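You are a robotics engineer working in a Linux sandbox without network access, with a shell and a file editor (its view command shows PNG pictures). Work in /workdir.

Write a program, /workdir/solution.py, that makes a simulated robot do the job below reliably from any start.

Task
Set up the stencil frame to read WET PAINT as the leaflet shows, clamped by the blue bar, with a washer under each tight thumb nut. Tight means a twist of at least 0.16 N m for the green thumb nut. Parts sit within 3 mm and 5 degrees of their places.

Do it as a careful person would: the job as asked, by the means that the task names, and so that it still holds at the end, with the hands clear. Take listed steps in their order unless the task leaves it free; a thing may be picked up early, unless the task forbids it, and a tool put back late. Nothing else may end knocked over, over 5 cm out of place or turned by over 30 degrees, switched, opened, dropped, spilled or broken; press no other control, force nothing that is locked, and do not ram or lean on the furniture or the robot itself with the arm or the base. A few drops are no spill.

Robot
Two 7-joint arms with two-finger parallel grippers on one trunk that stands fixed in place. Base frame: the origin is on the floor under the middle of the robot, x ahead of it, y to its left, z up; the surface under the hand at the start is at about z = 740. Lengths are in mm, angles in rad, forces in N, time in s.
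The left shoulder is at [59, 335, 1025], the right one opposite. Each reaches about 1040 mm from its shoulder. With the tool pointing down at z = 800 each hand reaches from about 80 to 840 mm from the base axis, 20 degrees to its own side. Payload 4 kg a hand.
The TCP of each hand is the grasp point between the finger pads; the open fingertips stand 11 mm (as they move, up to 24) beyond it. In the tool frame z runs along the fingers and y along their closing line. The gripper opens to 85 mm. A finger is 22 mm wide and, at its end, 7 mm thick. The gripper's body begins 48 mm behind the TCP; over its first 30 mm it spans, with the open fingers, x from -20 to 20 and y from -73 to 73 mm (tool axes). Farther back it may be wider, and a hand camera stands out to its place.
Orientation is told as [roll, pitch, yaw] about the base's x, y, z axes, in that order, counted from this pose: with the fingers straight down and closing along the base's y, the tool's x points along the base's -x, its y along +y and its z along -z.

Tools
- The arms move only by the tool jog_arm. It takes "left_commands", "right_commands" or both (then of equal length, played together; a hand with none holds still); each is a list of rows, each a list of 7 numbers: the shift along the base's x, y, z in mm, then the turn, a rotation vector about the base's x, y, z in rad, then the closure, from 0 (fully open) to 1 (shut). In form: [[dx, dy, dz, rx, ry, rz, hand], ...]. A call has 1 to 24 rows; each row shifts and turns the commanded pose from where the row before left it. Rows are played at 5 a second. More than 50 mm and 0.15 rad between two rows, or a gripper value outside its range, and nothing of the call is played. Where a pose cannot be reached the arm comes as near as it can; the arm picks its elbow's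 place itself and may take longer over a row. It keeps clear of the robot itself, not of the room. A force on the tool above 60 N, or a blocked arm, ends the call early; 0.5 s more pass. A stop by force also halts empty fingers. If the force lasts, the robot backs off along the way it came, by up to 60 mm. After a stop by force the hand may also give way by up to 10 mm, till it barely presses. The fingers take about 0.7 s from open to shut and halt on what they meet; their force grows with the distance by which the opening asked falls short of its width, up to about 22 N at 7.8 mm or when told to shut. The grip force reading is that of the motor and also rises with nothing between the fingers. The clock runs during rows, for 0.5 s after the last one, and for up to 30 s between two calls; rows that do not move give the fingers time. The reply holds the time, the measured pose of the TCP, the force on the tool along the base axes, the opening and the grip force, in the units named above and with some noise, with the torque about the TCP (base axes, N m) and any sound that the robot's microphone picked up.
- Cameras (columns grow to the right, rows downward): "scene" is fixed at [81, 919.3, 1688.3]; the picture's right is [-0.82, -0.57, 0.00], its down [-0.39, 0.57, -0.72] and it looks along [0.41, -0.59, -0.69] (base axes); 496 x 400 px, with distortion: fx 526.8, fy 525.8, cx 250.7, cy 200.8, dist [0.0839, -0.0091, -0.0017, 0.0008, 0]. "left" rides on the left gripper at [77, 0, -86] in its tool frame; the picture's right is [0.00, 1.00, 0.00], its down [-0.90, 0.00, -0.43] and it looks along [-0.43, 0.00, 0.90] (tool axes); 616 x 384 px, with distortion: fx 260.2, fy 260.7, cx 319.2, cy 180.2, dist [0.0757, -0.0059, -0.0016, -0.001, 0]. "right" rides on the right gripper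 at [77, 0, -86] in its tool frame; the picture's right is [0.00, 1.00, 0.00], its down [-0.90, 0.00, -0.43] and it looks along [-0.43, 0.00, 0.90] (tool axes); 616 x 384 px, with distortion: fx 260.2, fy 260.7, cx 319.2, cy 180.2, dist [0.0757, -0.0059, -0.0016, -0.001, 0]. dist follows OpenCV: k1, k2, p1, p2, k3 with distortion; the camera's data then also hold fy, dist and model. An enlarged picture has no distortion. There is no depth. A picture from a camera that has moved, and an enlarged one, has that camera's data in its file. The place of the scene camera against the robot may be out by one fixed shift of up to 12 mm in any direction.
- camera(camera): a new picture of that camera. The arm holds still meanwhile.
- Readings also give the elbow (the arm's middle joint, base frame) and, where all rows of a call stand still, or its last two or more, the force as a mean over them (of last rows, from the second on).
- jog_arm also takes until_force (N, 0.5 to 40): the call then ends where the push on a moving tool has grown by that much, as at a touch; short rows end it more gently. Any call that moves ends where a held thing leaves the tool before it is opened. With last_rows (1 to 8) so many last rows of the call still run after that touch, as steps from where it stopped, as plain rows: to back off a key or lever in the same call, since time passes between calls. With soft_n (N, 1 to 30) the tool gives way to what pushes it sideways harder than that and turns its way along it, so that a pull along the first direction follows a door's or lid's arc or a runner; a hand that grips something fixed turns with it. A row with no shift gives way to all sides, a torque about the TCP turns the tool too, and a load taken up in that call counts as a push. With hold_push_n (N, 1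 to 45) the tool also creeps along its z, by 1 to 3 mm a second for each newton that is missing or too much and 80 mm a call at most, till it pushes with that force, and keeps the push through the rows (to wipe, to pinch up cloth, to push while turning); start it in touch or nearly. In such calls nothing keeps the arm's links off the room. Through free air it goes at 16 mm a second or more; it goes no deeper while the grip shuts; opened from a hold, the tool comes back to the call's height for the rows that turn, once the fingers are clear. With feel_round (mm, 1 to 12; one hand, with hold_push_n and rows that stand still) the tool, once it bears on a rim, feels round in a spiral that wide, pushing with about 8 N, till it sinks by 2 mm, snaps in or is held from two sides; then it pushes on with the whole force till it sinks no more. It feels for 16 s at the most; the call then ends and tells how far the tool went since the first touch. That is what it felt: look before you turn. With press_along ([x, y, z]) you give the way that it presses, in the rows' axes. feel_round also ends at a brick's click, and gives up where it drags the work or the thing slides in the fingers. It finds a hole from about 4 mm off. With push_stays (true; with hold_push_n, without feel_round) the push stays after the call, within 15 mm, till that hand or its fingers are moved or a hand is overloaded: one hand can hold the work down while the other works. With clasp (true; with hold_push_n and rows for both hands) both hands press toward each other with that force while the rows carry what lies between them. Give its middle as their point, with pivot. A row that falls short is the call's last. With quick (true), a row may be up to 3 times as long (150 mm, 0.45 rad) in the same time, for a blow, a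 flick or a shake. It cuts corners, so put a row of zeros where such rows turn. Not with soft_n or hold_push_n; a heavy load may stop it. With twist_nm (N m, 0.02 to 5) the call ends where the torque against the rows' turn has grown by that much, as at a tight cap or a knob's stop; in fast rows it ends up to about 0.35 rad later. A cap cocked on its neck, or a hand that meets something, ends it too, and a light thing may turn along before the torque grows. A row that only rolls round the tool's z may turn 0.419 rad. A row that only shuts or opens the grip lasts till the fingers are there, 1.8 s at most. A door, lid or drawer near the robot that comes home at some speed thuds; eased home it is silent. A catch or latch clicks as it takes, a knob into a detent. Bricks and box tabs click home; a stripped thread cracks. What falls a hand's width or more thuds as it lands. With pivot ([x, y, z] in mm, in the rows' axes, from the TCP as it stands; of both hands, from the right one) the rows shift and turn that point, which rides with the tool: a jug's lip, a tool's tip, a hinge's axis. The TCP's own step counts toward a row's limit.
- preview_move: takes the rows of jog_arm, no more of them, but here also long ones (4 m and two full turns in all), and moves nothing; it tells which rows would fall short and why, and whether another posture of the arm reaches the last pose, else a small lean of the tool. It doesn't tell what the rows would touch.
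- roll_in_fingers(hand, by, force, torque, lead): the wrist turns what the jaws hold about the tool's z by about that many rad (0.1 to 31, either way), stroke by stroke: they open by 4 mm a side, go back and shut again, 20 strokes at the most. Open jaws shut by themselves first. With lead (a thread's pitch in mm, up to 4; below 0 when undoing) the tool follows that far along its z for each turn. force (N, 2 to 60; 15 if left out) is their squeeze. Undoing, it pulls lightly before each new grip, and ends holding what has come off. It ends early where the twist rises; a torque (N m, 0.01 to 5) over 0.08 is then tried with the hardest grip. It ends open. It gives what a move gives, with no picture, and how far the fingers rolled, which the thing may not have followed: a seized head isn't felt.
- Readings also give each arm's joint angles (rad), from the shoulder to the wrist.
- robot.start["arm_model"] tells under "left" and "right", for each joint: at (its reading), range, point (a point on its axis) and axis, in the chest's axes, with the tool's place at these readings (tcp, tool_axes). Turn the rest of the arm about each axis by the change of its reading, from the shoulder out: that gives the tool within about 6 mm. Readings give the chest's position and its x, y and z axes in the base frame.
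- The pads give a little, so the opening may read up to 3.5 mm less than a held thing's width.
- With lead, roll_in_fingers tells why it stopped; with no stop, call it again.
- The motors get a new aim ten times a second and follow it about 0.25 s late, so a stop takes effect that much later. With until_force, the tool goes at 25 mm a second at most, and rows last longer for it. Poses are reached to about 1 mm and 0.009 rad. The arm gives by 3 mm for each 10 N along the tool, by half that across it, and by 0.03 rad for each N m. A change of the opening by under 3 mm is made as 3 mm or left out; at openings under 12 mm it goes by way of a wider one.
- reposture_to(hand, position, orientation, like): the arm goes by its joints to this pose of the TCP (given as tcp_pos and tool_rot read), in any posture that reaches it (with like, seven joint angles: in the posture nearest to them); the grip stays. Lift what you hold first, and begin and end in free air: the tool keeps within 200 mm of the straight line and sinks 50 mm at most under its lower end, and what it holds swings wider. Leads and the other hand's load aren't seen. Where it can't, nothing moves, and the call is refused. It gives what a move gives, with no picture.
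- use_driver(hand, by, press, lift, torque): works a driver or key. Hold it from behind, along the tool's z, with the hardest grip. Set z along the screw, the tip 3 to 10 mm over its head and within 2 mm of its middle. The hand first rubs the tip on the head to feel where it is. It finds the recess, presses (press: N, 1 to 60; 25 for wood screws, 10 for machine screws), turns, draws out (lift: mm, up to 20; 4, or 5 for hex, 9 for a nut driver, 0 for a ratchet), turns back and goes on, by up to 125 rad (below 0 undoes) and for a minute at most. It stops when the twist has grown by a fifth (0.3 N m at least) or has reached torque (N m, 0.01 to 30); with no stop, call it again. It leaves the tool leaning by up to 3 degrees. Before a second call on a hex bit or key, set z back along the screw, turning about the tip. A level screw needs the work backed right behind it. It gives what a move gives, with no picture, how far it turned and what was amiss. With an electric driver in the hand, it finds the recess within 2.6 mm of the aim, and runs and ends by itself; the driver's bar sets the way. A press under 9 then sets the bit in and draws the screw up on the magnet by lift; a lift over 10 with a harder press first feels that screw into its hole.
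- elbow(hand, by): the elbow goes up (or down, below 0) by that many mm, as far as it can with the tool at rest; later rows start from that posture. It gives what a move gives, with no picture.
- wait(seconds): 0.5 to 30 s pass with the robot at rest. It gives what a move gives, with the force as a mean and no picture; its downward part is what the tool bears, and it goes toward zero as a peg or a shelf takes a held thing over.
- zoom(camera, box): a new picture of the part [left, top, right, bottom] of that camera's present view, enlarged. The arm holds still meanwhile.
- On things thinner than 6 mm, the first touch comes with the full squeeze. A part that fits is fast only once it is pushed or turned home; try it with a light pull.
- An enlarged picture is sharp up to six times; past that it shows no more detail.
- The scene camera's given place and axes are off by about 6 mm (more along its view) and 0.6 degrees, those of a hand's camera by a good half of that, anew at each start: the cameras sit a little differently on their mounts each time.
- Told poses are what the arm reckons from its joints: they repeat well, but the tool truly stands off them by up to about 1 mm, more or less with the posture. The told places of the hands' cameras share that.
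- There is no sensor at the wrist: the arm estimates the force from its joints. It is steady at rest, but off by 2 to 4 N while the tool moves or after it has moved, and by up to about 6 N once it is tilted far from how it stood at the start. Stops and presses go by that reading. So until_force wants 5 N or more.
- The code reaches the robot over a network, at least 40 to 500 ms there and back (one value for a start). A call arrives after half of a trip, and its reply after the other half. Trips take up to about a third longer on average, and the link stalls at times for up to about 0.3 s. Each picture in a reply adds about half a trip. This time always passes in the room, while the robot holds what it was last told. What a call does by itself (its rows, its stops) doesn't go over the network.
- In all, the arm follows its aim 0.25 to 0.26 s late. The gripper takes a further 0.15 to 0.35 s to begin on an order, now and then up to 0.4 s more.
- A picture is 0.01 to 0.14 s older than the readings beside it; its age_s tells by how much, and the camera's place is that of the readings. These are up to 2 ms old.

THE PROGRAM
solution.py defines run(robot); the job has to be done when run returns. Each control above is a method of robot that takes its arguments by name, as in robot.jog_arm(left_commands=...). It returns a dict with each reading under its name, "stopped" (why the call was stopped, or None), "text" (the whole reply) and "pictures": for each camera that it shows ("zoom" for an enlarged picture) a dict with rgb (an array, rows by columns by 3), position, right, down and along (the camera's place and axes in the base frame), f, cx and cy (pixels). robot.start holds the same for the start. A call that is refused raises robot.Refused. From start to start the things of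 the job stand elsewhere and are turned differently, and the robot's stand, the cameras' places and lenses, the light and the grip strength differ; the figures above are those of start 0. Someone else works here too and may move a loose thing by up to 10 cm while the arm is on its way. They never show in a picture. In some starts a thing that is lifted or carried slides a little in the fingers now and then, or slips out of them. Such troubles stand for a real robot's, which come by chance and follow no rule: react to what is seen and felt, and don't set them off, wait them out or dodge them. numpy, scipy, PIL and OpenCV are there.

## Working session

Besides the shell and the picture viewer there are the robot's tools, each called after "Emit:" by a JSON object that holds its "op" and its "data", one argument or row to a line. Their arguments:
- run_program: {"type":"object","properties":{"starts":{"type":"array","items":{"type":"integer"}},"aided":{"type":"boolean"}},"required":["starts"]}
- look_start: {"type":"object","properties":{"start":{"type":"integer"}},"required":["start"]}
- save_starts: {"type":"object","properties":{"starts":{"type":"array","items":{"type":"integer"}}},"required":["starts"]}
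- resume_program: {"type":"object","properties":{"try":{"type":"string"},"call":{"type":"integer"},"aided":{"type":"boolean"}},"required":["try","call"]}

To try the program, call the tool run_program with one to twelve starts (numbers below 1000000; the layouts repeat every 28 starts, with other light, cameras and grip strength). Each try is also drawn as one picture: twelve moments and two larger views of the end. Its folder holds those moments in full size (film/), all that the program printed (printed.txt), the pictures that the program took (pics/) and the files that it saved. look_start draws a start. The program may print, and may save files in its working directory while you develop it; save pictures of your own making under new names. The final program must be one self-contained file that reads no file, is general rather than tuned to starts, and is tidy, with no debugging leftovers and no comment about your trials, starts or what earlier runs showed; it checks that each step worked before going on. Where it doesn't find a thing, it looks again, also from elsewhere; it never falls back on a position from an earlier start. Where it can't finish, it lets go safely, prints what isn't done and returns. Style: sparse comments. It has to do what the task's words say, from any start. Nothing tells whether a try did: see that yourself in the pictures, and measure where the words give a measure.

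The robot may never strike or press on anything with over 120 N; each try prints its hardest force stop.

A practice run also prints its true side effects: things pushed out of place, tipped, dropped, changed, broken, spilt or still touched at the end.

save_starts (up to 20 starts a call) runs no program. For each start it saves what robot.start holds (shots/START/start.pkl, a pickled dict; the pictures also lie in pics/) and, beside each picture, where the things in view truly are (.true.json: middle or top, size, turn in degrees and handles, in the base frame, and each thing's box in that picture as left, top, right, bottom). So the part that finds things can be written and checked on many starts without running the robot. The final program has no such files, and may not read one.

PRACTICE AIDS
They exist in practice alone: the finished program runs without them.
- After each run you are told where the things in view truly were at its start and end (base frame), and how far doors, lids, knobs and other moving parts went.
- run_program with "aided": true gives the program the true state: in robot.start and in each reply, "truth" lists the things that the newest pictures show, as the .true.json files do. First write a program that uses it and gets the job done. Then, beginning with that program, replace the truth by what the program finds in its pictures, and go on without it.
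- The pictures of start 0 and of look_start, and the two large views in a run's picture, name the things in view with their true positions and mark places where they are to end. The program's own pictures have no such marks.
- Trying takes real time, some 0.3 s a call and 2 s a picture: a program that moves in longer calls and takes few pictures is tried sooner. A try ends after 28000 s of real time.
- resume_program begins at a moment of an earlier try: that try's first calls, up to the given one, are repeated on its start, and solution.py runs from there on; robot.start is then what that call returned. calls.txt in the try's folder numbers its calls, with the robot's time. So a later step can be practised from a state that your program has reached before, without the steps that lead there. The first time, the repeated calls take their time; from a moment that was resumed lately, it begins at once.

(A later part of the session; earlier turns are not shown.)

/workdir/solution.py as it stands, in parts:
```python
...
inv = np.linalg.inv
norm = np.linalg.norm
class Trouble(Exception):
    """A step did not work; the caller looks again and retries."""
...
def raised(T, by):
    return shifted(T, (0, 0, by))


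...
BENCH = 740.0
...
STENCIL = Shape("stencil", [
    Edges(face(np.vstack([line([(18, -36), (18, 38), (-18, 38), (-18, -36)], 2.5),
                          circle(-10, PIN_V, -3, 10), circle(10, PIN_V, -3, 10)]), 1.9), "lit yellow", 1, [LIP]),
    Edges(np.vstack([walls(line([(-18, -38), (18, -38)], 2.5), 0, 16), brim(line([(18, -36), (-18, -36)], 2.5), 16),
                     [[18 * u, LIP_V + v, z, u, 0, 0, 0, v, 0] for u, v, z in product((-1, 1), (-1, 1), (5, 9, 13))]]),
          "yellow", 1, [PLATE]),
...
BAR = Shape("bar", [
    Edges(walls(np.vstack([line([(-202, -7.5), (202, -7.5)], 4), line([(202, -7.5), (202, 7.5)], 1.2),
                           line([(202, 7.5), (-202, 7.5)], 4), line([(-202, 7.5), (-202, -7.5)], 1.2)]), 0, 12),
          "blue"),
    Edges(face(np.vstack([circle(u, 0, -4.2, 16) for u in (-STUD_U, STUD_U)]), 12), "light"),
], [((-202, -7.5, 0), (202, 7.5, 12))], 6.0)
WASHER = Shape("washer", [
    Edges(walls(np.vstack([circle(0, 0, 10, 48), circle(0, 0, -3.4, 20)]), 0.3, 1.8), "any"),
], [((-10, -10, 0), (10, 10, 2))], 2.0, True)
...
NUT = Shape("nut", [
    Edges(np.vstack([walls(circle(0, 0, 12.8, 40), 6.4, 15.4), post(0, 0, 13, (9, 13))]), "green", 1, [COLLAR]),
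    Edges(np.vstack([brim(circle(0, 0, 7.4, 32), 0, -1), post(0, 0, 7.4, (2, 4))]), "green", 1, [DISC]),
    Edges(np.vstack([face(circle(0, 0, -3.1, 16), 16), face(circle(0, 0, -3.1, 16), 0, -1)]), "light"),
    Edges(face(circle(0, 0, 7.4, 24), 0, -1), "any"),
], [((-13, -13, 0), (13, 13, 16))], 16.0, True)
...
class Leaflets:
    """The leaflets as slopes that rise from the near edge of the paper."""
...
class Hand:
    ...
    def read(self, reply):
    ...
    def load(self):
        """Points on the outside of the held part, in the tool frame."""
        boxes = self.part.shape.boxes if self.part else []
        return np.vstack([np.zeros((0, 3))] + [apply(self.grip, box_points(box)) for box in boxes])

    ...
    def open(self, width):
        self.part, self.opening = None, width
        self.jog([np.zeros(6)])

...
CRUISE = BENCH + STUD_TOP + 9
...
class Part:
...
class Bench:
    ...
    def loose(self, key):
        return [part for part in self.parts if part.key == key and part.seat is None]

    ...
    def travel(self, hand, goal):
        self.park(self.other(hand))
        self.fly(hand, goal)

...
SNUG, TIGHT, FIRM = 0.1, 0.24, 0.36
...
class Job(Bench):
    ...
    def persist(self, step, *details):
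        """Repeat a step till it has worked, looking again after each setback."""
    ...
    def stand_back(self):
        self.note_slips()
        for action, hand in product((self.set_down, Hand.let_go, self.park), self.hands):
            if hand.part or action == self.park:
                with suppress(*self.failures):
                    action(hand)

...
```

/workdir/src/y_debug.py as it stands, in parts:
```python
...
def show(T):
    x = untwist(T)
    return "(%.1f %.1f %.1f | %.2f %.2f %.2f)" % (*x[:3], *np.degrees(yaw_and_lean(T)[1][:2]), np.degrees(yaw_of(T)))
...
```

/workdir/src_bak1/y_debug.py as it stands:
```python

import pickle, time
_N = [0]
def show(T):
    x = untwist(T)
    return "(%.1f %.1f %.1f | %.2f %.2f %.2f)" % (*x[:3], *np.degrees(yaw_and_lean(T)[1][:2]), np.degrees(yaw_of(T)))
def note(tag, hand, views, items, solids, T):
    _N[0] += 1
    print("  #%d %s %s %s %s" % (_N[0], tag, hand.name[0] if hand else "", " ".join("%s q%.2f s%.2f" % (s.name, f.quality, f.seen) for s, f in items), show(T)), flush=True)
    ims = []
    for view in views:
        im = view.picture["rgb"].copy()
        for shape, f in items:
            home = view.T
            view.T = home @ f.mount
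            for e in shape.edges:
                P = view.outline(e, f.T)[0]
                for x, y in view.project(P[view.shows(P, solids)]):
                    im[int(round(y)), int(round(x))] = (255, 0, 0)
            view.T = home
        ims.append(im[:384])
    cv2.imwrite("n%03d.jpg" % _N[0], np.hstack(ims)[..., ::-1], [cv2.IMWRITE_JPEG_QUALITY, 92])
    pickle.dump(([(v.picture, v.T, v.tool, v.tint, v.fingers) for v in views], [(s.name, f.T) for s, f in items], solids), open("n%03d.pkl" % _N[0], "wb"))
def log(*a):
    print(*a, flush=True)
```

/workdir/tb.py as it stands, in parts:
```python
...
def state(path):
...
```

```bash
cd /workdir && for s in 9 10 0; do echo == $s; n=$(grep -n -m1 roll_in runs/034_start$s/calls.txt | cut -d: -f1); sed -n "$((n-100)),$((n))p" runs/034_start$s/calls.txt | awk '{printf "%s:%s ", $1, substr($4,1,1)}'; echo; done; sed -n 212,260p runs/034_start9/printed.txt | cut -c1-60 | grep -n "#\|PLAN" | head -40; ls runs/034_start9/pics | tail -70 | tr '\n' ' '
```

```text
== 9
334:j 335:j 336:c 337:c 338:z 339:j 340:j 341:j 342:j 343:j 344:c 345:c 346:z 347:j 348:c 349:c 350:z 351:j 352:j 353:j 354:c 355:z 356:c 357:z 358:j 359:j 360:c 361:z 362:j 363:j 364:j 365:j 366:j 367:j 368:c 369:z 370:j 371:j 372:j 373:j 374:j 375:j 376:c 377:z 378:j 379:c 380:z 381:j 382:j 383:c 384:z 385:j 386:j 387:c 388:z 389:j 390:j 391:j 392:j 393:j 394:j 395:c 396:z 397:j 398:j 399:j 400:c 401:z 402:j 403:c 404:z 405:j 406:j 407:c 408:z 409:j 410:j 411:j 412:c 413:z 414:j 415:j 416:j 417:j 418:j 419:j 420:j 421:j 422:c 423:z 424:j 425:j 426:j 427:c 428:z 429:j 430:c 431:z 432:j 433:j 434:r 
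== 10
332:j 333:j 334:c 335:c 336:z 337:j 338:j 339:j 340:c 341:c 342:z 343:j 344:j 345:j 346:j 347:j 348:j 349:j 350:c 351:c 352:z 353:j 354:c 355:c 356:z 357:j 358:j 359:j 360:c 361:z 362:c 363:z 364:j 365:j 366:c 367:z 368:j 369:j 370:j 371:j 372:j 373:j 374:c 375:z 376:j 377:c 378:z 379:j 380:j 381:c 382:z 383:j 384:c 385:z 386:j 387:j 388:c 389:z 390:j 391:j 392:c 393:z 394:j 395:j 396:j 397:j 398:j 399:j 400:j 401:c 402:z 403:j 404:c 405:z 406:j 407:c 408:z 409:j 410:j 411:c 412:z 413:j 414:j 415:c 416:z 417:j 418:j 419:j 420:j 421:j 422:j 423:c 424:z 425:j 426:c 427:z 428:j 429:c 430:z 431:j 432:r 
== 0
357:j 358:j 359:j 360:j 361:j 362:j 363:j 364:c 365:c 366:z 367:j 368:j 369:j 370:j 371:j 372:j 373:j 374:c 375:c 376:z 377:j 378:c 379:c 380:z 381:j 382:j 383:j 384:c 385:z 386:c 387:z 388:j 389:j 390:c 391:z 392:j 393:j 394:j 395:j 396:j 397:j 398:j 399:c 400:z 401:j 402:c 403:z 404:j 405:c 406:z 407:j 408:j 409:c 410:z 411:j 412:j 413:c 414:z 415:j 416:j 417:j 418:j 419:j 420:j 421:c 422:z 423:j 424:c 425:z 426:j 427:c 428:z 429:j 430:j 431:c 432:z 433:j 434:j 435:c 436:z 437:j 438:j 439:j 440:j 441:j 442:j 443:c 444:z 445:j 446:j 447:j 448:c 449:z 450:j 451:c 452:z 453:j 454:j 455:j 456:j 457:r 
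1:  #142 frame r frame q1.00 s0.07 (-0.0 -0.4 -0.0 | 0.00 0.00
2:  #143 frame l frame q1.00 s0.24 (-0.0 0.4 0.1 | -0.01 -0.01
3:  #144 grip r bar q0.81 s0.33 (-0.1 -0.1 -0.3 | 0.01 -0.08 0
5:  #145 frame l frame q1.00 s0.31 (0.1 -0.1 0.2 | 0.02 -0.05 
6:  #146 seated l bar q1.00 s0.32 (-0.1 0.1 -0.8 | 0.16 0.08 -
8:  #147 frame r frame q1.00 s0.31 (-0.1 0.4 -0.0 | 0.08 0.04 
9:  #148 seated r bar q0.95 s0.33 (-0.2 0.1 -0.6 | 0.13 -0.04 
11:PLAN washer (614.9 338.5 756.2 | 0.01 -0.03 82.60) (2, 'left
12:  #149 examine 0.82 l rest q0.94 s1.00 (614.8 338.6 740.8 | 
14:  #150 frame l frame q1.00 s0.23 (-0.0 -0.5 0.3 | -0.04 -0.0
15:  #151 grip l washer q0.98 s0.76 (-1.3 -0.1 1.4 | 0.00 -0.82
17:  #152 frame l frame q1.00 s0.17 (0.0 0.3 -0.1 | 0.08 0.03 0
18:  #153 grip l washer q1.00 s0.76 (0.0 -0.0 -0.1 | 0.00 0.87 
20:  #154 frame l frame q1.00 s0.13 (0.0 0.3 0.0 | -0.01 -0.00 
21:  #155 grip l washer q0.96 s0.76 (-0.6 0.3 -0.0 | 0.03 3.38 
23:  #156 frame l frame q1.00 s0.20 (-0.2 -0.2 0.1 | -0.07 -0.0
24:  #157 seated l washer q1.00 s0.50 (-0.2 -0.2 -0.2 | -0.73 -
26:PLAN washer (607.6 -234.4 756.0 | 0.05 -0.04 -73.25) (5, 'ri
27:  #158 examine 0.80 r rest q0.93 s1.00 (609.9 -235.5 740.7 |
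29:  #159 frame r frame q1.00 s0.18 (-0.0 -0.0 -0.2 | 0.04 -0.0
30:  #160 grip r washer q1.00 s0.79 (-1.0 -0.1 1.5 | 0.03 -0.36
32:  #161 frame r frame q1.00 s0.18 (-0.1 0.0 -0.2 | 0.04 -0.02
33:  #162 grip r washer q1.00 s0.78 (0.1 0.0 -0.1 | 0.02 0.25 0
35:  #163 frame r frame q1.00 s0.15 (-0.0 0.0 -0.2 | 0.05 -0.01
36:  #164 grip r washer q0.96 s0.76 (-0.2 0.0 -0.8 | 0.01 3.26 
38:  #165 frame r frame q1.00 s0.25 (0.1 0.0 -0.6 | -0.02 -0.12
39:  #166 seated r washer q1.00 s0.49 (0.5 0.4 -0.2 | 0.66 0.05
41:PLAN nut (377.2 273.4 740.6 | -0.00 0.01 -3.51) (3, 'left', 
42:  #167 examine 0.96 l nut q1.00 s1.00 (377.1 273.3 741.2 | 0
44:  #168 frame l frame q1.00 s0.24 (0.3 -0.2 0.4 | -0.07 -0.05
45:  #169 grip l nut q1.00 s0.73 (-0.5 -0.1 0.8 | -0.01 0.29 0.
47:  #170 frame l frame q1.00 s0.16 (-0.0 0.0 0.2 | -0.00 0.00 
48:  #171 grip l nut q1.00 s0.73 (-0.0 -0.1 -0.0 | 0.00 0.27 0.
467_zoom.json 467_zoom.png 471_left.json 471_left.png 472_zoom.json 472_zoom.png 474_left.json 474_left.png 475_zoom.json 475_zoom.png 485_left.json 485_left.png 486_zoom.json 486_zoom.png 489_right.json 489_right.png 490_zoom.json 490_zoom.png 498_right.json 498_right.png 499_zoom.json 499_zoom.png 503_right.json 503_right.png 504_zoom.json 504_zoom.png 507_right.json 507_right.png 508_zoom.json 508_zoom.png 510_right.json 510_right.png 511_zoom.json 511_zoom.png 521_right.json 521_right.png 522_zoom.json 522_zoom.png 525_right.json 525_right.png 526_zoom.json 526_zoom.png 532_right.json 532_right.png 533_zoom.json 533_zoom.png 536_left.json 536_left.png 537_zoom.json 537_zoom.png 548_left.json 548_left.png 549_zoom.json 549_zoom.png 552_right.json 552_right.png 553_zoom.json 553_zoom.png 563_right.json 563_right.png 564_zoom.json 564_zoom.png 567_left.json 567_left.png 568_zoom.json 568_zoom.png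 577_left.json 577_left.png 578_zoom.json 578_zoom.png 
```

```bash
cd /workdir && cat > mkt.py <<'E'
import sys, pickle, base64, glob, zlib
import numpy as np
# usage: mkt.py rundir "python options"
hands, parts, leaf, charts = pickle.load(open(sys.argv[1] + "/state.pkl", "rb"))
blob = base64.b64encode(zlib.compress(pickle.dumps((hands, parts, leaf, [])))).decode()
src = "".join(open(f).read() for f in sorted(glob.glob("src/[a-f]_*.py")) + ["src/y_debug.py"])
open("solution.py", "w").write(src + "\nBLOB = %r\nOPT = dict(%s)\n" % (blob, sys.argv[2]) + open("z_test.py").read())
E
cat > z_test.py <<'E'
import base64, zlib
class Proxy:
    """Opens the fingers during a carry, as a stand-in for a slip."""
    def __init__(s, robot): s.robot, s.after, s.truth = robot, None, None
    def __getattr__(s, name): return getattr(s.robot, name)
    def camera(s, **kw):
        r = s.robot.camera(**kw); s.truth = r.get("truth"); return r
    def jog_arm(s, **kw):
        key = s.after and s.after[0] + "_commands"
        if key in kw:
            rows = kw[key]
            if s.after[1] < len(rows) - 1:
                rows = [r[:6] + [0.5 if k >= s.after[1] else r[6]] for k, r in enumerate(rows)][:s.after[1] + 4]
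                s.robot.jog_arm(**{key: rows}); s.after = None
                print("DROPPED", flush=True)
                return s.robot.jog_arm(**{key: [[0, 0, 0, 0, 0, 0, 1.0]]})
            s.after[1] -= len(rows) - 1
        return s.robot.jog_arm(**kw)
class Test(Job):
    def insert(self, hand, seat):
        part = hand.part
        if self.drops[part.key] and not part.tipped:
            n = self.drops[part.key].pop(0)
            if n == "back":
                goal = hand.frame @ raised(seat, CRUISE + 6 - BENCH - seat[2, 3]) @ inv(hand.grip)
                self.travel(hand, goal); raise Trouble("test: put it back")
            if n is not None: self.robot.after = [hand.name, n]
        super().insert(hand, seat)
    def record(self, part):
        if part.family in ("nut", "washer"):
            near = [(t["name"], t["centre"], t["size"]) for t in self.robot.truth or [] if part.family in t["name"] and norm(np.array(t["centre"][:2]) - part.T[:2, 3]) < 40]
            print("RECORD", part.kind, show(part.T), near, flush=True)
        super().record(part)
def run(robot):
    global TRIES
    TRIES = OPT.get("tries", 30)
    hands, parts, leaf, _ = pickle.loads(zlib.decompress(base64.b64decode(BLOB)))
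    def init(self, robot, name):
        vars(self).update(hands[name == "right"]); self.part = self.view = None; self.robot = robot
    Hand.__init__ = init
    proxy = Proxy(robot); job = Test(proxy)
    reply = robot.wait(seconds=0.5)
    for h in job.hands: h.read(reply); h.opening = 0.0
    SH = {"stencil": STENCIL, "bar": BAR, "washer": WASHER, "nut": NUT}
    job.parts = [Part(SH[n], T, key if n == "stencil" else None, rest) for n, T, key, rest in parts]
    job.leaflets = Leaflets.__new__(Leaflets); vars(job.leaflets).update(leaf)
    real = Leaflets.__init__
    Leaflets.__init__ = lambda self, charts: vars(self).update(leaf)
    for key, seat in job.steps[:10]:
        part = job.loose(key)[0]; part.seat = seat; part.T = job.hands[0].frame @ seat
    job.drops = {"washer": list(OPT.get("washer", [])), "nut": list(OPT.get("nut", []))}
    job.whim = lambda: job.dice.uniform(0, 10 * max(0, min(job.setbacks, 3) - 1))
    try:
        for count in range(11, OPT.get("upto", 14) + 1):
            job.persist(job.place, count)
        if OPT.get("tighten"):
            for index, torque in ((0, 0), (1, 0), (1, SNUG), (0, TIGHT), (1, TIGHT), (0, TIGHT)):
                job.persist(job.turn_nut, index, torque)
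    except Trouble as trouble:
        print("Stopped", trouble)
    job.stand_back()
E
python mkt.py runs/034_start9 "washer=[4,None,3], nut=[4,3,4,None,4]" && python -m py_compile solution.py
```

```text
(no output)
```

Emit:
{"op": "resume_program", "data": {
  "try": "runs/034_start9",
  "call": 357,
  "aided": true
}}

```text
start 9: the program ran to its end; ended at 868 s after 287 calls; force stops 0; side effects: pressed on sr frame with the arm or base; picture: runs/039_start9/film.png
truly, at the start (base frame, mm): stencil frame middle [609.0, 67.0, 761.0], turned -92.0 degrees; letter stencil middle [751.0, -80.0, 748.0], turned -86.0 degrees; letter stencil middle [737.0, 205.0, 748.0], turned 95.0 degrees; letter stencil middle [731.0, -278.0, 748.0], turned 130.0 degrees; blank stencil middle [741.0, 66.0, 748.0], turned -87.0 degrees; letter stencil middle [719.0, 366.0, 748.0], turned -92.0 degrees; letter stencil middle [734.0, -184.0, 748.0], turned -78.0 degrees; letter stencil middle [753.0, 131.0, 748.0], turned -94.0 degrees; letter stencil middle [775.0, 286.0, 748.0], turned -90.0 degrees; letter stencil middle [730.0, 10.0, 748.0], turned -91.0 degrees; blue clamp bar middle [460.0, -50.0, 746.0], turned -97.0 degrees; steel washer middle [616.0, 338.0, 757.0], turned 83.0 degrees; steel washer middle [610.0, -237.0, 757.0], turned 107.0 degrees; green thumb nut middle [378.0, 273.0, 748.0], turned -67.0 degrees; green thumb nut middle [544.0, -257.0, 748.0], turned -120.0 degrees; orange end disc middle [570.0, -390.0, 745.0], turned 90.0 degrees
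truly, at the end (base frame, mm): stencil frame middle [608.0, 67.0, 761.0], turned -92.0 degrees; letter stencil middle [614.0, 215.0, 759.0], turned -92.0 degrees; letter stencil middle [612.0, 178.0, 759.0], turned -92.0 degrees; letter stencil middle [604.0, -81.0, 759.0], turned -92.0 degrees; blank stencil middle [609.0, 104.0, 759.0], turned -92.0 degrees; letter stencil middle [608.0, 67.0, 759.0], turned -92.0 degrees; letter stencil middle [607.0, 30.0, 759.0], turned -93.0 degrees; letter stencil middle [606.0, -7.0, 759.0], turned -93.0 degrees; letter stencil middle [604.0, -44.0, 759.0], turned -92.0 degrees; letter stencil middle [611.0, 141.0, 759.0], turned -92.0 degrees; blue clamp bar middle [626.0, 66.0, 759.0], turned -92.0 degrees; steel washer middle [633.0, 256.0, 766.0], turned 26.0 degrees; steel washer middle [619.0, -124.0, 766.0], turned 90.0 degrees; green thumb nut middle [593.0, -270.0, 753.0], turned 9.0 degrees; orange end disc middle [570.0, -390.0, 745.0], turned 90.0 degrees; narrow blue ring middle [580.0, -475.0, 746.0], turned 90.0 degrees
2.04)
STOP stopped in row 2 (right hand): the arm was blocked; the commanded pose is now the measured one
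TROUBLE Trouble stopped in row 2 (right hand): the arm was blocked; the commanded pose is now the measured one
PLAN nut (592.5 -271.8 740.2 | -0.50 -0.08 -82.04) (7, 'right', '(14.2 0.0 24.5 | 0.00 57.30 0.00)')
  #62 examine r nut on its side q0.93 s1.00 (592.7 -272.1 740.2 | -0.79 -0.12 -81.84)
STOP stopped in row 2 (right hand): the arm was blocked; the commanded pose is now the measured one
TROUBLE Trouble stopped in row 2 (right hand): the arm was blocked; the commanded pose is now the measured one
PLAN nut (592.7 -272.1 740.2 | -0.79 -0.12 -81.84) (16, 'right', '(14.2 0.0 24.5 | 0.00 57.30 0.00)')
  #63 examine r nut on its side q0.93 s1.00 (592.8 -272.0 740.2 | -0.67 -0.10 -81.93)
STOP stopped in row 2 (right hand): the arm was blocked (forearm on something outside); the commanded pose is now the measured one
TROUBLE Trouble stopped in row 2 (right hand): the arm was blocked (forearm on something outside); the commanded pose is now the measured one
PLAN nut (592.8 -272.0 740.2 | -0.67 -0.10 -81.93) (11, 'right', '(14.2 0.0 24.5 | 0.00 57.30 0.00)')
  #64 examine r nut on its side q0.95 s1.00 (592.9 -271.8 740.2 | -0.65 -0.10 -81.87)
STOP stopped in row 2 (right hand): the arm was blocked (forearm on something outside); the commanded pose is now the measured one
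TROUBLE Trouble stopped in row 2 (right hand): the arm was blocked (forearm on something outside); the commanded pose is now the measured one
PLAN nut (592.9 -271.8 740.2 | -0.65 -0.10 -81.87) (10, 'right', '(14.2 0.0 24.5 | 0.00 57.30 0.00)')
  #65 examine r nut on its side q0.89 s1.00 (592.8 -272.0 740.2 | -0.53 -0.08 -81.95)
STOP stopped in row 2 (right hand): the arm was blocked (forearm on something outside); the commanded pose is now the measured one
TROUBLE Trouble stopped in row 2 (right hand): the arm was blocked (forearm on something outside); the commanded pose is now the measured one
PLAN nut (592.8 -272.0 740.2 | -0.53 -0.08 -81.95) (16, 'right', '(14.2 0.0 24.5 | 0.00 57.30 0.00)')
  #66 examine r nut on its side q0.95 s1.00 (592.8 -271.9 740.2 | -0.80 -0.12 -81.83)
STOP stopped in row 2 (right hand): the arm was blocked; the commanded pose is now the measured one
TROUBLE Trouble stopped in row 2 (right hand): the arm was blocked; the commanded pose is now the measured one
Stopped stopped in row 2 (right hand): the arm was blocked; the commanded pose is now the measured one
```

```bash
cd /workdir && grep -v "frame . frame" runs/039_start9/printed.txt | head -120 | cut -c1-170
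```

```text
PLAN washer (614.9 338.5 756.2 | 0.01 -0.03 82.60) (2, 'left', '(0.0 0.0 20.6 | 0.00 0.00 90.00)')
  #1 examine l rest q0.94 s1.00 (614.9 338.6 740.9 | -0.05 0.45 82.59)
  pick (0.3 -0.2 -0.2 | -0.24 0.14 0.36) 20.2
DROPPED
HELD washer width 0.0 of 20.2 at [625.3 293.9 795.2] before [614.  338.6 794.5] None
TROUBLE Trouble the washer has left the fingers
  #2 examine l rest q0.84 s1.00 (614.6 338.9 740.0 | 0.38 -0.25 -97.18)
  #3 examine l washer q0.99 s1.00 (625.4 310.1 740.2 | 0.10 0.09 0.00)
RECORD bare washer (625.4 310.1 740.2 | 0.10 0.09 0.00) [('steel washer', [627.0, 309.0, 745.0], [20.0, 20.0, 2.0]), ('washer rest', [616.0, 338.0, 748.0], [40.0, 40.0, 1
PLAN washer (625.4 310.1 740.2 | 0.10 0.09 0.00) (21, 'left', '(-0.0 -12.4 23.1 | 57.30 -0.00 -90.00)')
  #4 examine l washer q0.96 s1.00 (626.1 311.2 740.6 | 0.07 0.01 0.00)
  pick (0.4 1.5 0.1 | 0.08 -0.36 -0.06) 19.4
  #6 grip l washer q1.00 s0.75 (0.5 0.1 -4.2 | 0.00 6.35 -0.08)
  miss [[-3.42, 2.42, 1.6]]
  #8 grip l washer q1.00 s0.75 (0.5 -0.1 -0.2 | -0.00 -1.52 -0.06)
  miss [[0.65, 0.02, 1.01]]
  #10 grip l washer q0.98 s0.75 (0.1 0.1 -0.0 | -0.00 -0.55 -0.04)
  miss [[0.39, 0.03, -0.12]]
  #12 grip l washer q0.92 s0.75 (-2.4 0.1 1.3 | -0.00 7.82 0.10)
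  down True [[1.19, 0.17, 0.72]]
  #14 seated l washer q1.00 s0.71 (-0.2 0.5 -0.3 | -0.29 -0.02 0.00)
  sits [[0.47, 0.16, -0.34]]
PLAN washer (607.6 -234.4 756.0 | 0.05 -0.04 -73.25) (5, 'right', '(0.0 0.0 20.6 | 0.00 0.00 -90.00)')
  #15 examine r rest q0.92 s1.00 (609.9 -235.4 740.7 | -0.06 0.32 -73.26)
  pick (-0.2 0.0 -0.0 | 0.17 0.06 -0.13) 20.2
DROPPED
HELD washer width 0.0 of 20.2 at [ 615.  -172.5  795.9] before [ 610.3 -235.5  795.9] None
TROUBLE Trouble the washer has left the fingers
  #16 examine r rest q0.86 s1.00 (609.2 -236.2 740.1 | -0.40 -0.03 106.74)
  #17 examine r washer q0.91 s1.00 (641.4 -197.8 739.5 | 0.05 -0.00 -0.00)
RECORD bare washer (641.4 -197.8 739.5 | 0.05 -0.00 -0.00) [('steel washer', [642.0, -199.0, 741.0], [20.0, 20.0, 2.0])]
PLAN washer (641.4 -197.8 739.5 | 0.05 -0.00 -0.00) (16, 'right', '(-3.2 -11.9 23.1 | 55.34 -14.83 -105.00)')
  #18 examine r washer q0.94 s1.00 (641.5 -196.9 739.4 | -0.08 0.04 0.00)
  pick (-1.2 -0.2 -0.4 | 0.07 0.49 -0.06) 18.7
  #20 grip r washer q1.00 s0.76 (-0.7 -0.0 0.7 | -0.01 0.03 -0.34)
  miss [[0.94, 0.56, -0.83]]
  #22 grip r washer q1.00 s0.76 (0.1 0.0 -0.0 | -0.00 0.77 -0.18)
  miss [[-0.72, 0.68, 0.22]]
  #24 grip r washer q1.00 s0.76 (-1.1 -0.1 -0.1 | 0.00 4.22 -0.10)
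  miss [[-0.34, -0.14, -0.69]]
  #26 grip r washer q0.98 s0.76 (2.8 -0.3 2.2 | 0.03 -14.74 0.22)
  down False [[-0.3, -0.61, 1.18]]
  #28 seated r washer q0.93 s0.60 (-0.3 -0.2 -0.3 | -0.57 -0.15 0.00)
  sits [[0.17, -0.29, -0.27]]
PLAN nut (377.2 273.4 740.6 | -0.00 0.01 -3.51) (3, 'left', '(0.0 0.0 27.8 | 0.00 0.00 -120.00)')
  #29 examine l nut q1.00 s1.00 (377.7 273.3 741.3 | 0.01 -0.05 -0.00)
  pick (-0.2 0.0 0.0 | -0.07 -0.03 -0.19) 25.6
DROPPED
HELD nut width 0.0 of 25.6 at [458.5 268.5 792.9] before [378.2 272.7 791.7] None
TROUBLE Trouble the nut has left the fingers
  #30 examine l rest q0.37 s0.97 (216.3 455.4 740.4 | -0.14 0.01 -179.87)
  #31 examine l rest q0.62 s0.83 (215.8 242.3 740.0 | 0.28 -0.30 -90.57)
RECORD washer (213.6 243.9 756.0 | 0.02 -0.07 -90.57) []
  #32 examine l rest q0.51 s1.00 (215.5 276.1 739.8 | -0.21 0.10 90.33)
  #33 examine l rest q0.48 s1.00 (216.6 347.6 739.8 | -0.02 -0.29 2.80)
  #34 examine l nut on its top q1.00 s1.00 (426.0 228.7 740.8 | -0.23 0.13 0.00)
RECORD nut on its top (426.0 228.7 740.8 | -0.23 0.13 0.00) [('green thumb nut', [426.0, 228.0, 748.0], [26.0, 26.0, 16.0])]
PLAN nut (541.6 -254.6 740.2 | -0.06 -0.07 5.27) (19, 'left', '(0.0 3.3 27.5 | -11.46 0.00 -90.00)')
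  #35 examine l nut q1.00 s1.00 (543.7 -255.8 740.8 | 0.17 0.05 0.00)
  pick (-0.7 -0.7 -0.6 | 0.04 -0.00 -0.09) 25.9
DROPPED
HELD nut width 0.0 of 25.9 at [ 561.1 -144.9  792.3] before [ 543.6 -255.6  791.9] None
TROUBLE Trouble the nut has left the fingers
  #36 examine l rest q0.34 s1.00 (569.3 -388.6 740.0 | 0.17 -0.02 93.63)
  #37 examine l rest q0.86 s1.00 (610.0 -236.9 739.9 | -0.61 0.04 -73.46)
  #38 examine l nut on its side q0.93 s1.00 (592.7 -271.5 740.1 | 0.11 0.00 -81.63)
RECORD nut on its side (592.7 -271.5 740.1 | 0.11 0.00 -81.63) [('green thumb nut', [593.0, -270.0, 753.0], [26.0, 26.0, 16.0])]
PLAN nut (592.7 -271.5 740.1 | 0.11 0.00 -81.63) (16, 'right', '(14.2 0.0 24.5 | 0.00 57.30 0.00)')
  #39 examine r nut on its side q0.95 s1.00 (592.6 -271.7 740.2 | -0.80 -0.12 -81.90)
STOP stopped in row 2 (right hand): the arm was blocked (forearm on something outside); the commanded pose is now the measured one
TROUBLE Trouble stopped in row 2 (right hand): the arm was blocked (forearm on something outside); the commanded pose is now the measured one
PLAN nut (592.6 -271.7 740.2 | -0.80 -0.12 -81.90) (12, 'right', '(14.2 0.0 24.5 | 0.00 57.30 0.00)')
  #40 examine r nut on its side q0.93 s1.00 (592.8 -271.7 740.2 | -0.55 -0.08 -82.00)
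STOP stopped in row 2 (right hand): the arm was blocked (forearm on something outside); the commanded pose is now the measured one
TROUBLE Trouble stopped in row 2 (right hand): the arm was blocked (forearm on something outside); the commanded pose is now the measured one
PLAN nut (592.8 -271.7 740.2 | -0.55 -0.08 -82.00) (12, 'right', '(14.2 0.0 24.5 | 0.00 57.30 0.00)')
  #41 examine r nut on its side q0.91 s1.00 (592.6 -272.1 740.2 | -0.57 -0.09 -82.04)
STOP stopped in row 2 (right hand): the arm was blocked (forearm on something outside); the commanded pose is now the measured one
TROUBLE Trouble stopped in row 2 (right hand): the arm was blocked (forearm on something outside); the commanded pose is now the measured one
PLAN nut (592.6 -272.1 740.2 | -0.57 -0.09 -82.04) (9, 'right', '(14.2 0.0 24.5 | 0.00 57.30 0.00)')
  #42 examine r nut on its side q0.95 s1.00 (592.6 -271.9 740.2 | -0.79 -0.12 -81.83)
STOP stopped in row 2 (right hand): the arm was blocked (forearm on something outside); the commanded pose is now the measured one
TROUBLE Trouble stopped in row 2 (right hand): the arm was blocked (forearm on something outside); the commanded pose is now the measured one
PLAN nut (592.6 -271.9 740.2 | -0.79 -0.12 -81.83) (18, 'right', '(14.2 0.0 24.5 | 0.00 57.30 0.00)')
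  #43 examine r nut on its side q0.95 s1.00 (592.7 -271.9 740.2 | -0.57 -0.09 -81.93)
STOP stopped in row 2 (right hand): the arm was blocked (forearm on something outside); the commanded pose is now the measured one
TROUBLE Trouble stopped in row 2 (right hand): the arm was blocked (forearm on something outside); the commanded pose is now the measured one
PLAN nut (592.7 -271.9 740.2 | -0.57 -0.09 -81.93) (22, 'right', '(14.2 0.0 24.5 | 0.00 57.30 0.00)')
  #44 examine r nut on its side q0.89 s1.00 (592.9 -272.0 740.2 | -0.65 -0.10 -82.29)
STOP stopped in row 2 (right hand): the arm was blocked (forearm on something outside); the commanded pose is now the measured one
TROUBLE Trouble stopped in row 2 (right hand): the arm was blocked (forearm on something outside); the commanded pose is now the measured one
PLAN nut (592.9 -272.0 740.2 | -0.65 -0.10 -82.29) (19, 'right', '(14.2 0.0 24.5 | 0.00 57.30 0.00)')
  #45 examine r nut on its side q0.89 s1.00 (592.6 -272.2 740.2 | -0.51 -0.08 -82.26)
STOP stopped in row 2 (right hand): the arm was blocked (forearm on something outside); the commanded pose is now the measured one
TROUBLE Trouble stopped in row 2 (right hand): the arm was blocked (forearm on something outside); the commanded pose is now the measured one
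PLAN nut (592.6 -272.2 740.2 | -0.51 -0.08 -82.26) (20, 'right', '(14.2 0.0 24.5 | 0.00 57.30 0.00)')
  #46 examine r nut on its side q0.95 s1.00 (592.8 -271.9 740.2 | -0.77 -0.12 -81.89)
STOP stopped in row 2 (right hand): the arm was blocked (forearm on something outside); the commanded pose is now the measured one
TROUBLE Trouble stopped in row 2 (right hand): the arm was blocked (forearm on something outside); the commanded pose is now the measured one
PLAN nut (592.8 -271.9 740.2 | -0.77 -0.12 -81.89) (20, 'right', '(14.2 0.0 24.5 | 0.00 57.30 0.00)')
  #47 examine r nut on its side q0.87 s1.00 (592.5 -271.9 740.1 | -0.53 -0.08 -82.00)
STOP stopped in row 2 (right hand): the arm was blocked (forearm on something outside); the commanded pose is now the measured one
TROUBLE Trouble stopped in row 2 (right hand): the arm was blocked (forearm on something outside); the commanded pose is now the measured one
PLAN nut (592.5 -271.9 740.1 | -0.53 -0.08 -82.00) (9, 'right', '(14.2 0.0 24.5 | 0.00 57.30 0.00)')
  #48 examine r nut on its side q0.91 s1.00 (592.8 -272.0 740.2 | -0.64 -0.10 -82.09)
STOP stopped in row 2 (right hand): the arm was blocked (forearm on something outside); the commanded pose is now the measured one
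TROUBLE Trouble stopped in row 2 (right hand): the arm was blocked (forearm on something outside); the commanded pose is now the measured one
PLAN nut (592.8 -272.0 740.2 | -0.64 -0.10 -82.09) (15, 'right', '(14.2 0.0 24.5 | 0.00 57.30 0.00)')
  #49 examine r nut on its side q0.89 s1.00 (592.6 -271.8 740.2 | -0.51 -0.07 -82.27)
STOP stopped in row 2 (right hand): the arm was blocked (forearm on something outside); the commanded pose is now the measured one
TROUBLE Trouble stopped in row 2 (right hand): the arm was blocked (forearm on something outside); the commanded pose is now the measured one
PLAN nut (592.6 -271.8 740.2 | -0.51 -0.07 -82.27) (22, 'right', '(14.2 0.0 24.5 | 0.00 57.30 0.00)')
  #50 examine r nut on its side q0.95 s1.00 (592.9 -271.9 740.2 | -0.78 -0.12 -81.73)
STOP stopped in row 2 (right hand): the arm was blocked (forearm on something outside); the commanded pose is now the measured one
TROUBLE Trouble stopped in row 2 (right hand): the arm was blocked (forearm on something outside); the commanded pose is now the measured one
PLAN nut (592.9 -271.9 740.2 | -0.78 -0.12 -81.73) (22, 'right', '(14.2 0.0 24.5 | 0.00 57.30 0.00)')
  #51 examine r nut on its side q0.95 s1.00 (592.7 -271.8 740.2 | -0.78 -0.12 -81.86)
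STOP stopped in row 2 (right hand): the arm was blocked (forearm on something outside); the commanded pose is now the measured one
TROUBLE Trouble stopped in row 2 (right hand): the arm was blocked (forearm on something outside); the commanded pose is now the measured one
PLAN nut (592.7 -271.8 740.2 | -0.78 -0.12 -81.86) (12, 'right', '(14.2 0.0 24.5 | 0.00 57.30 0.00)')
```

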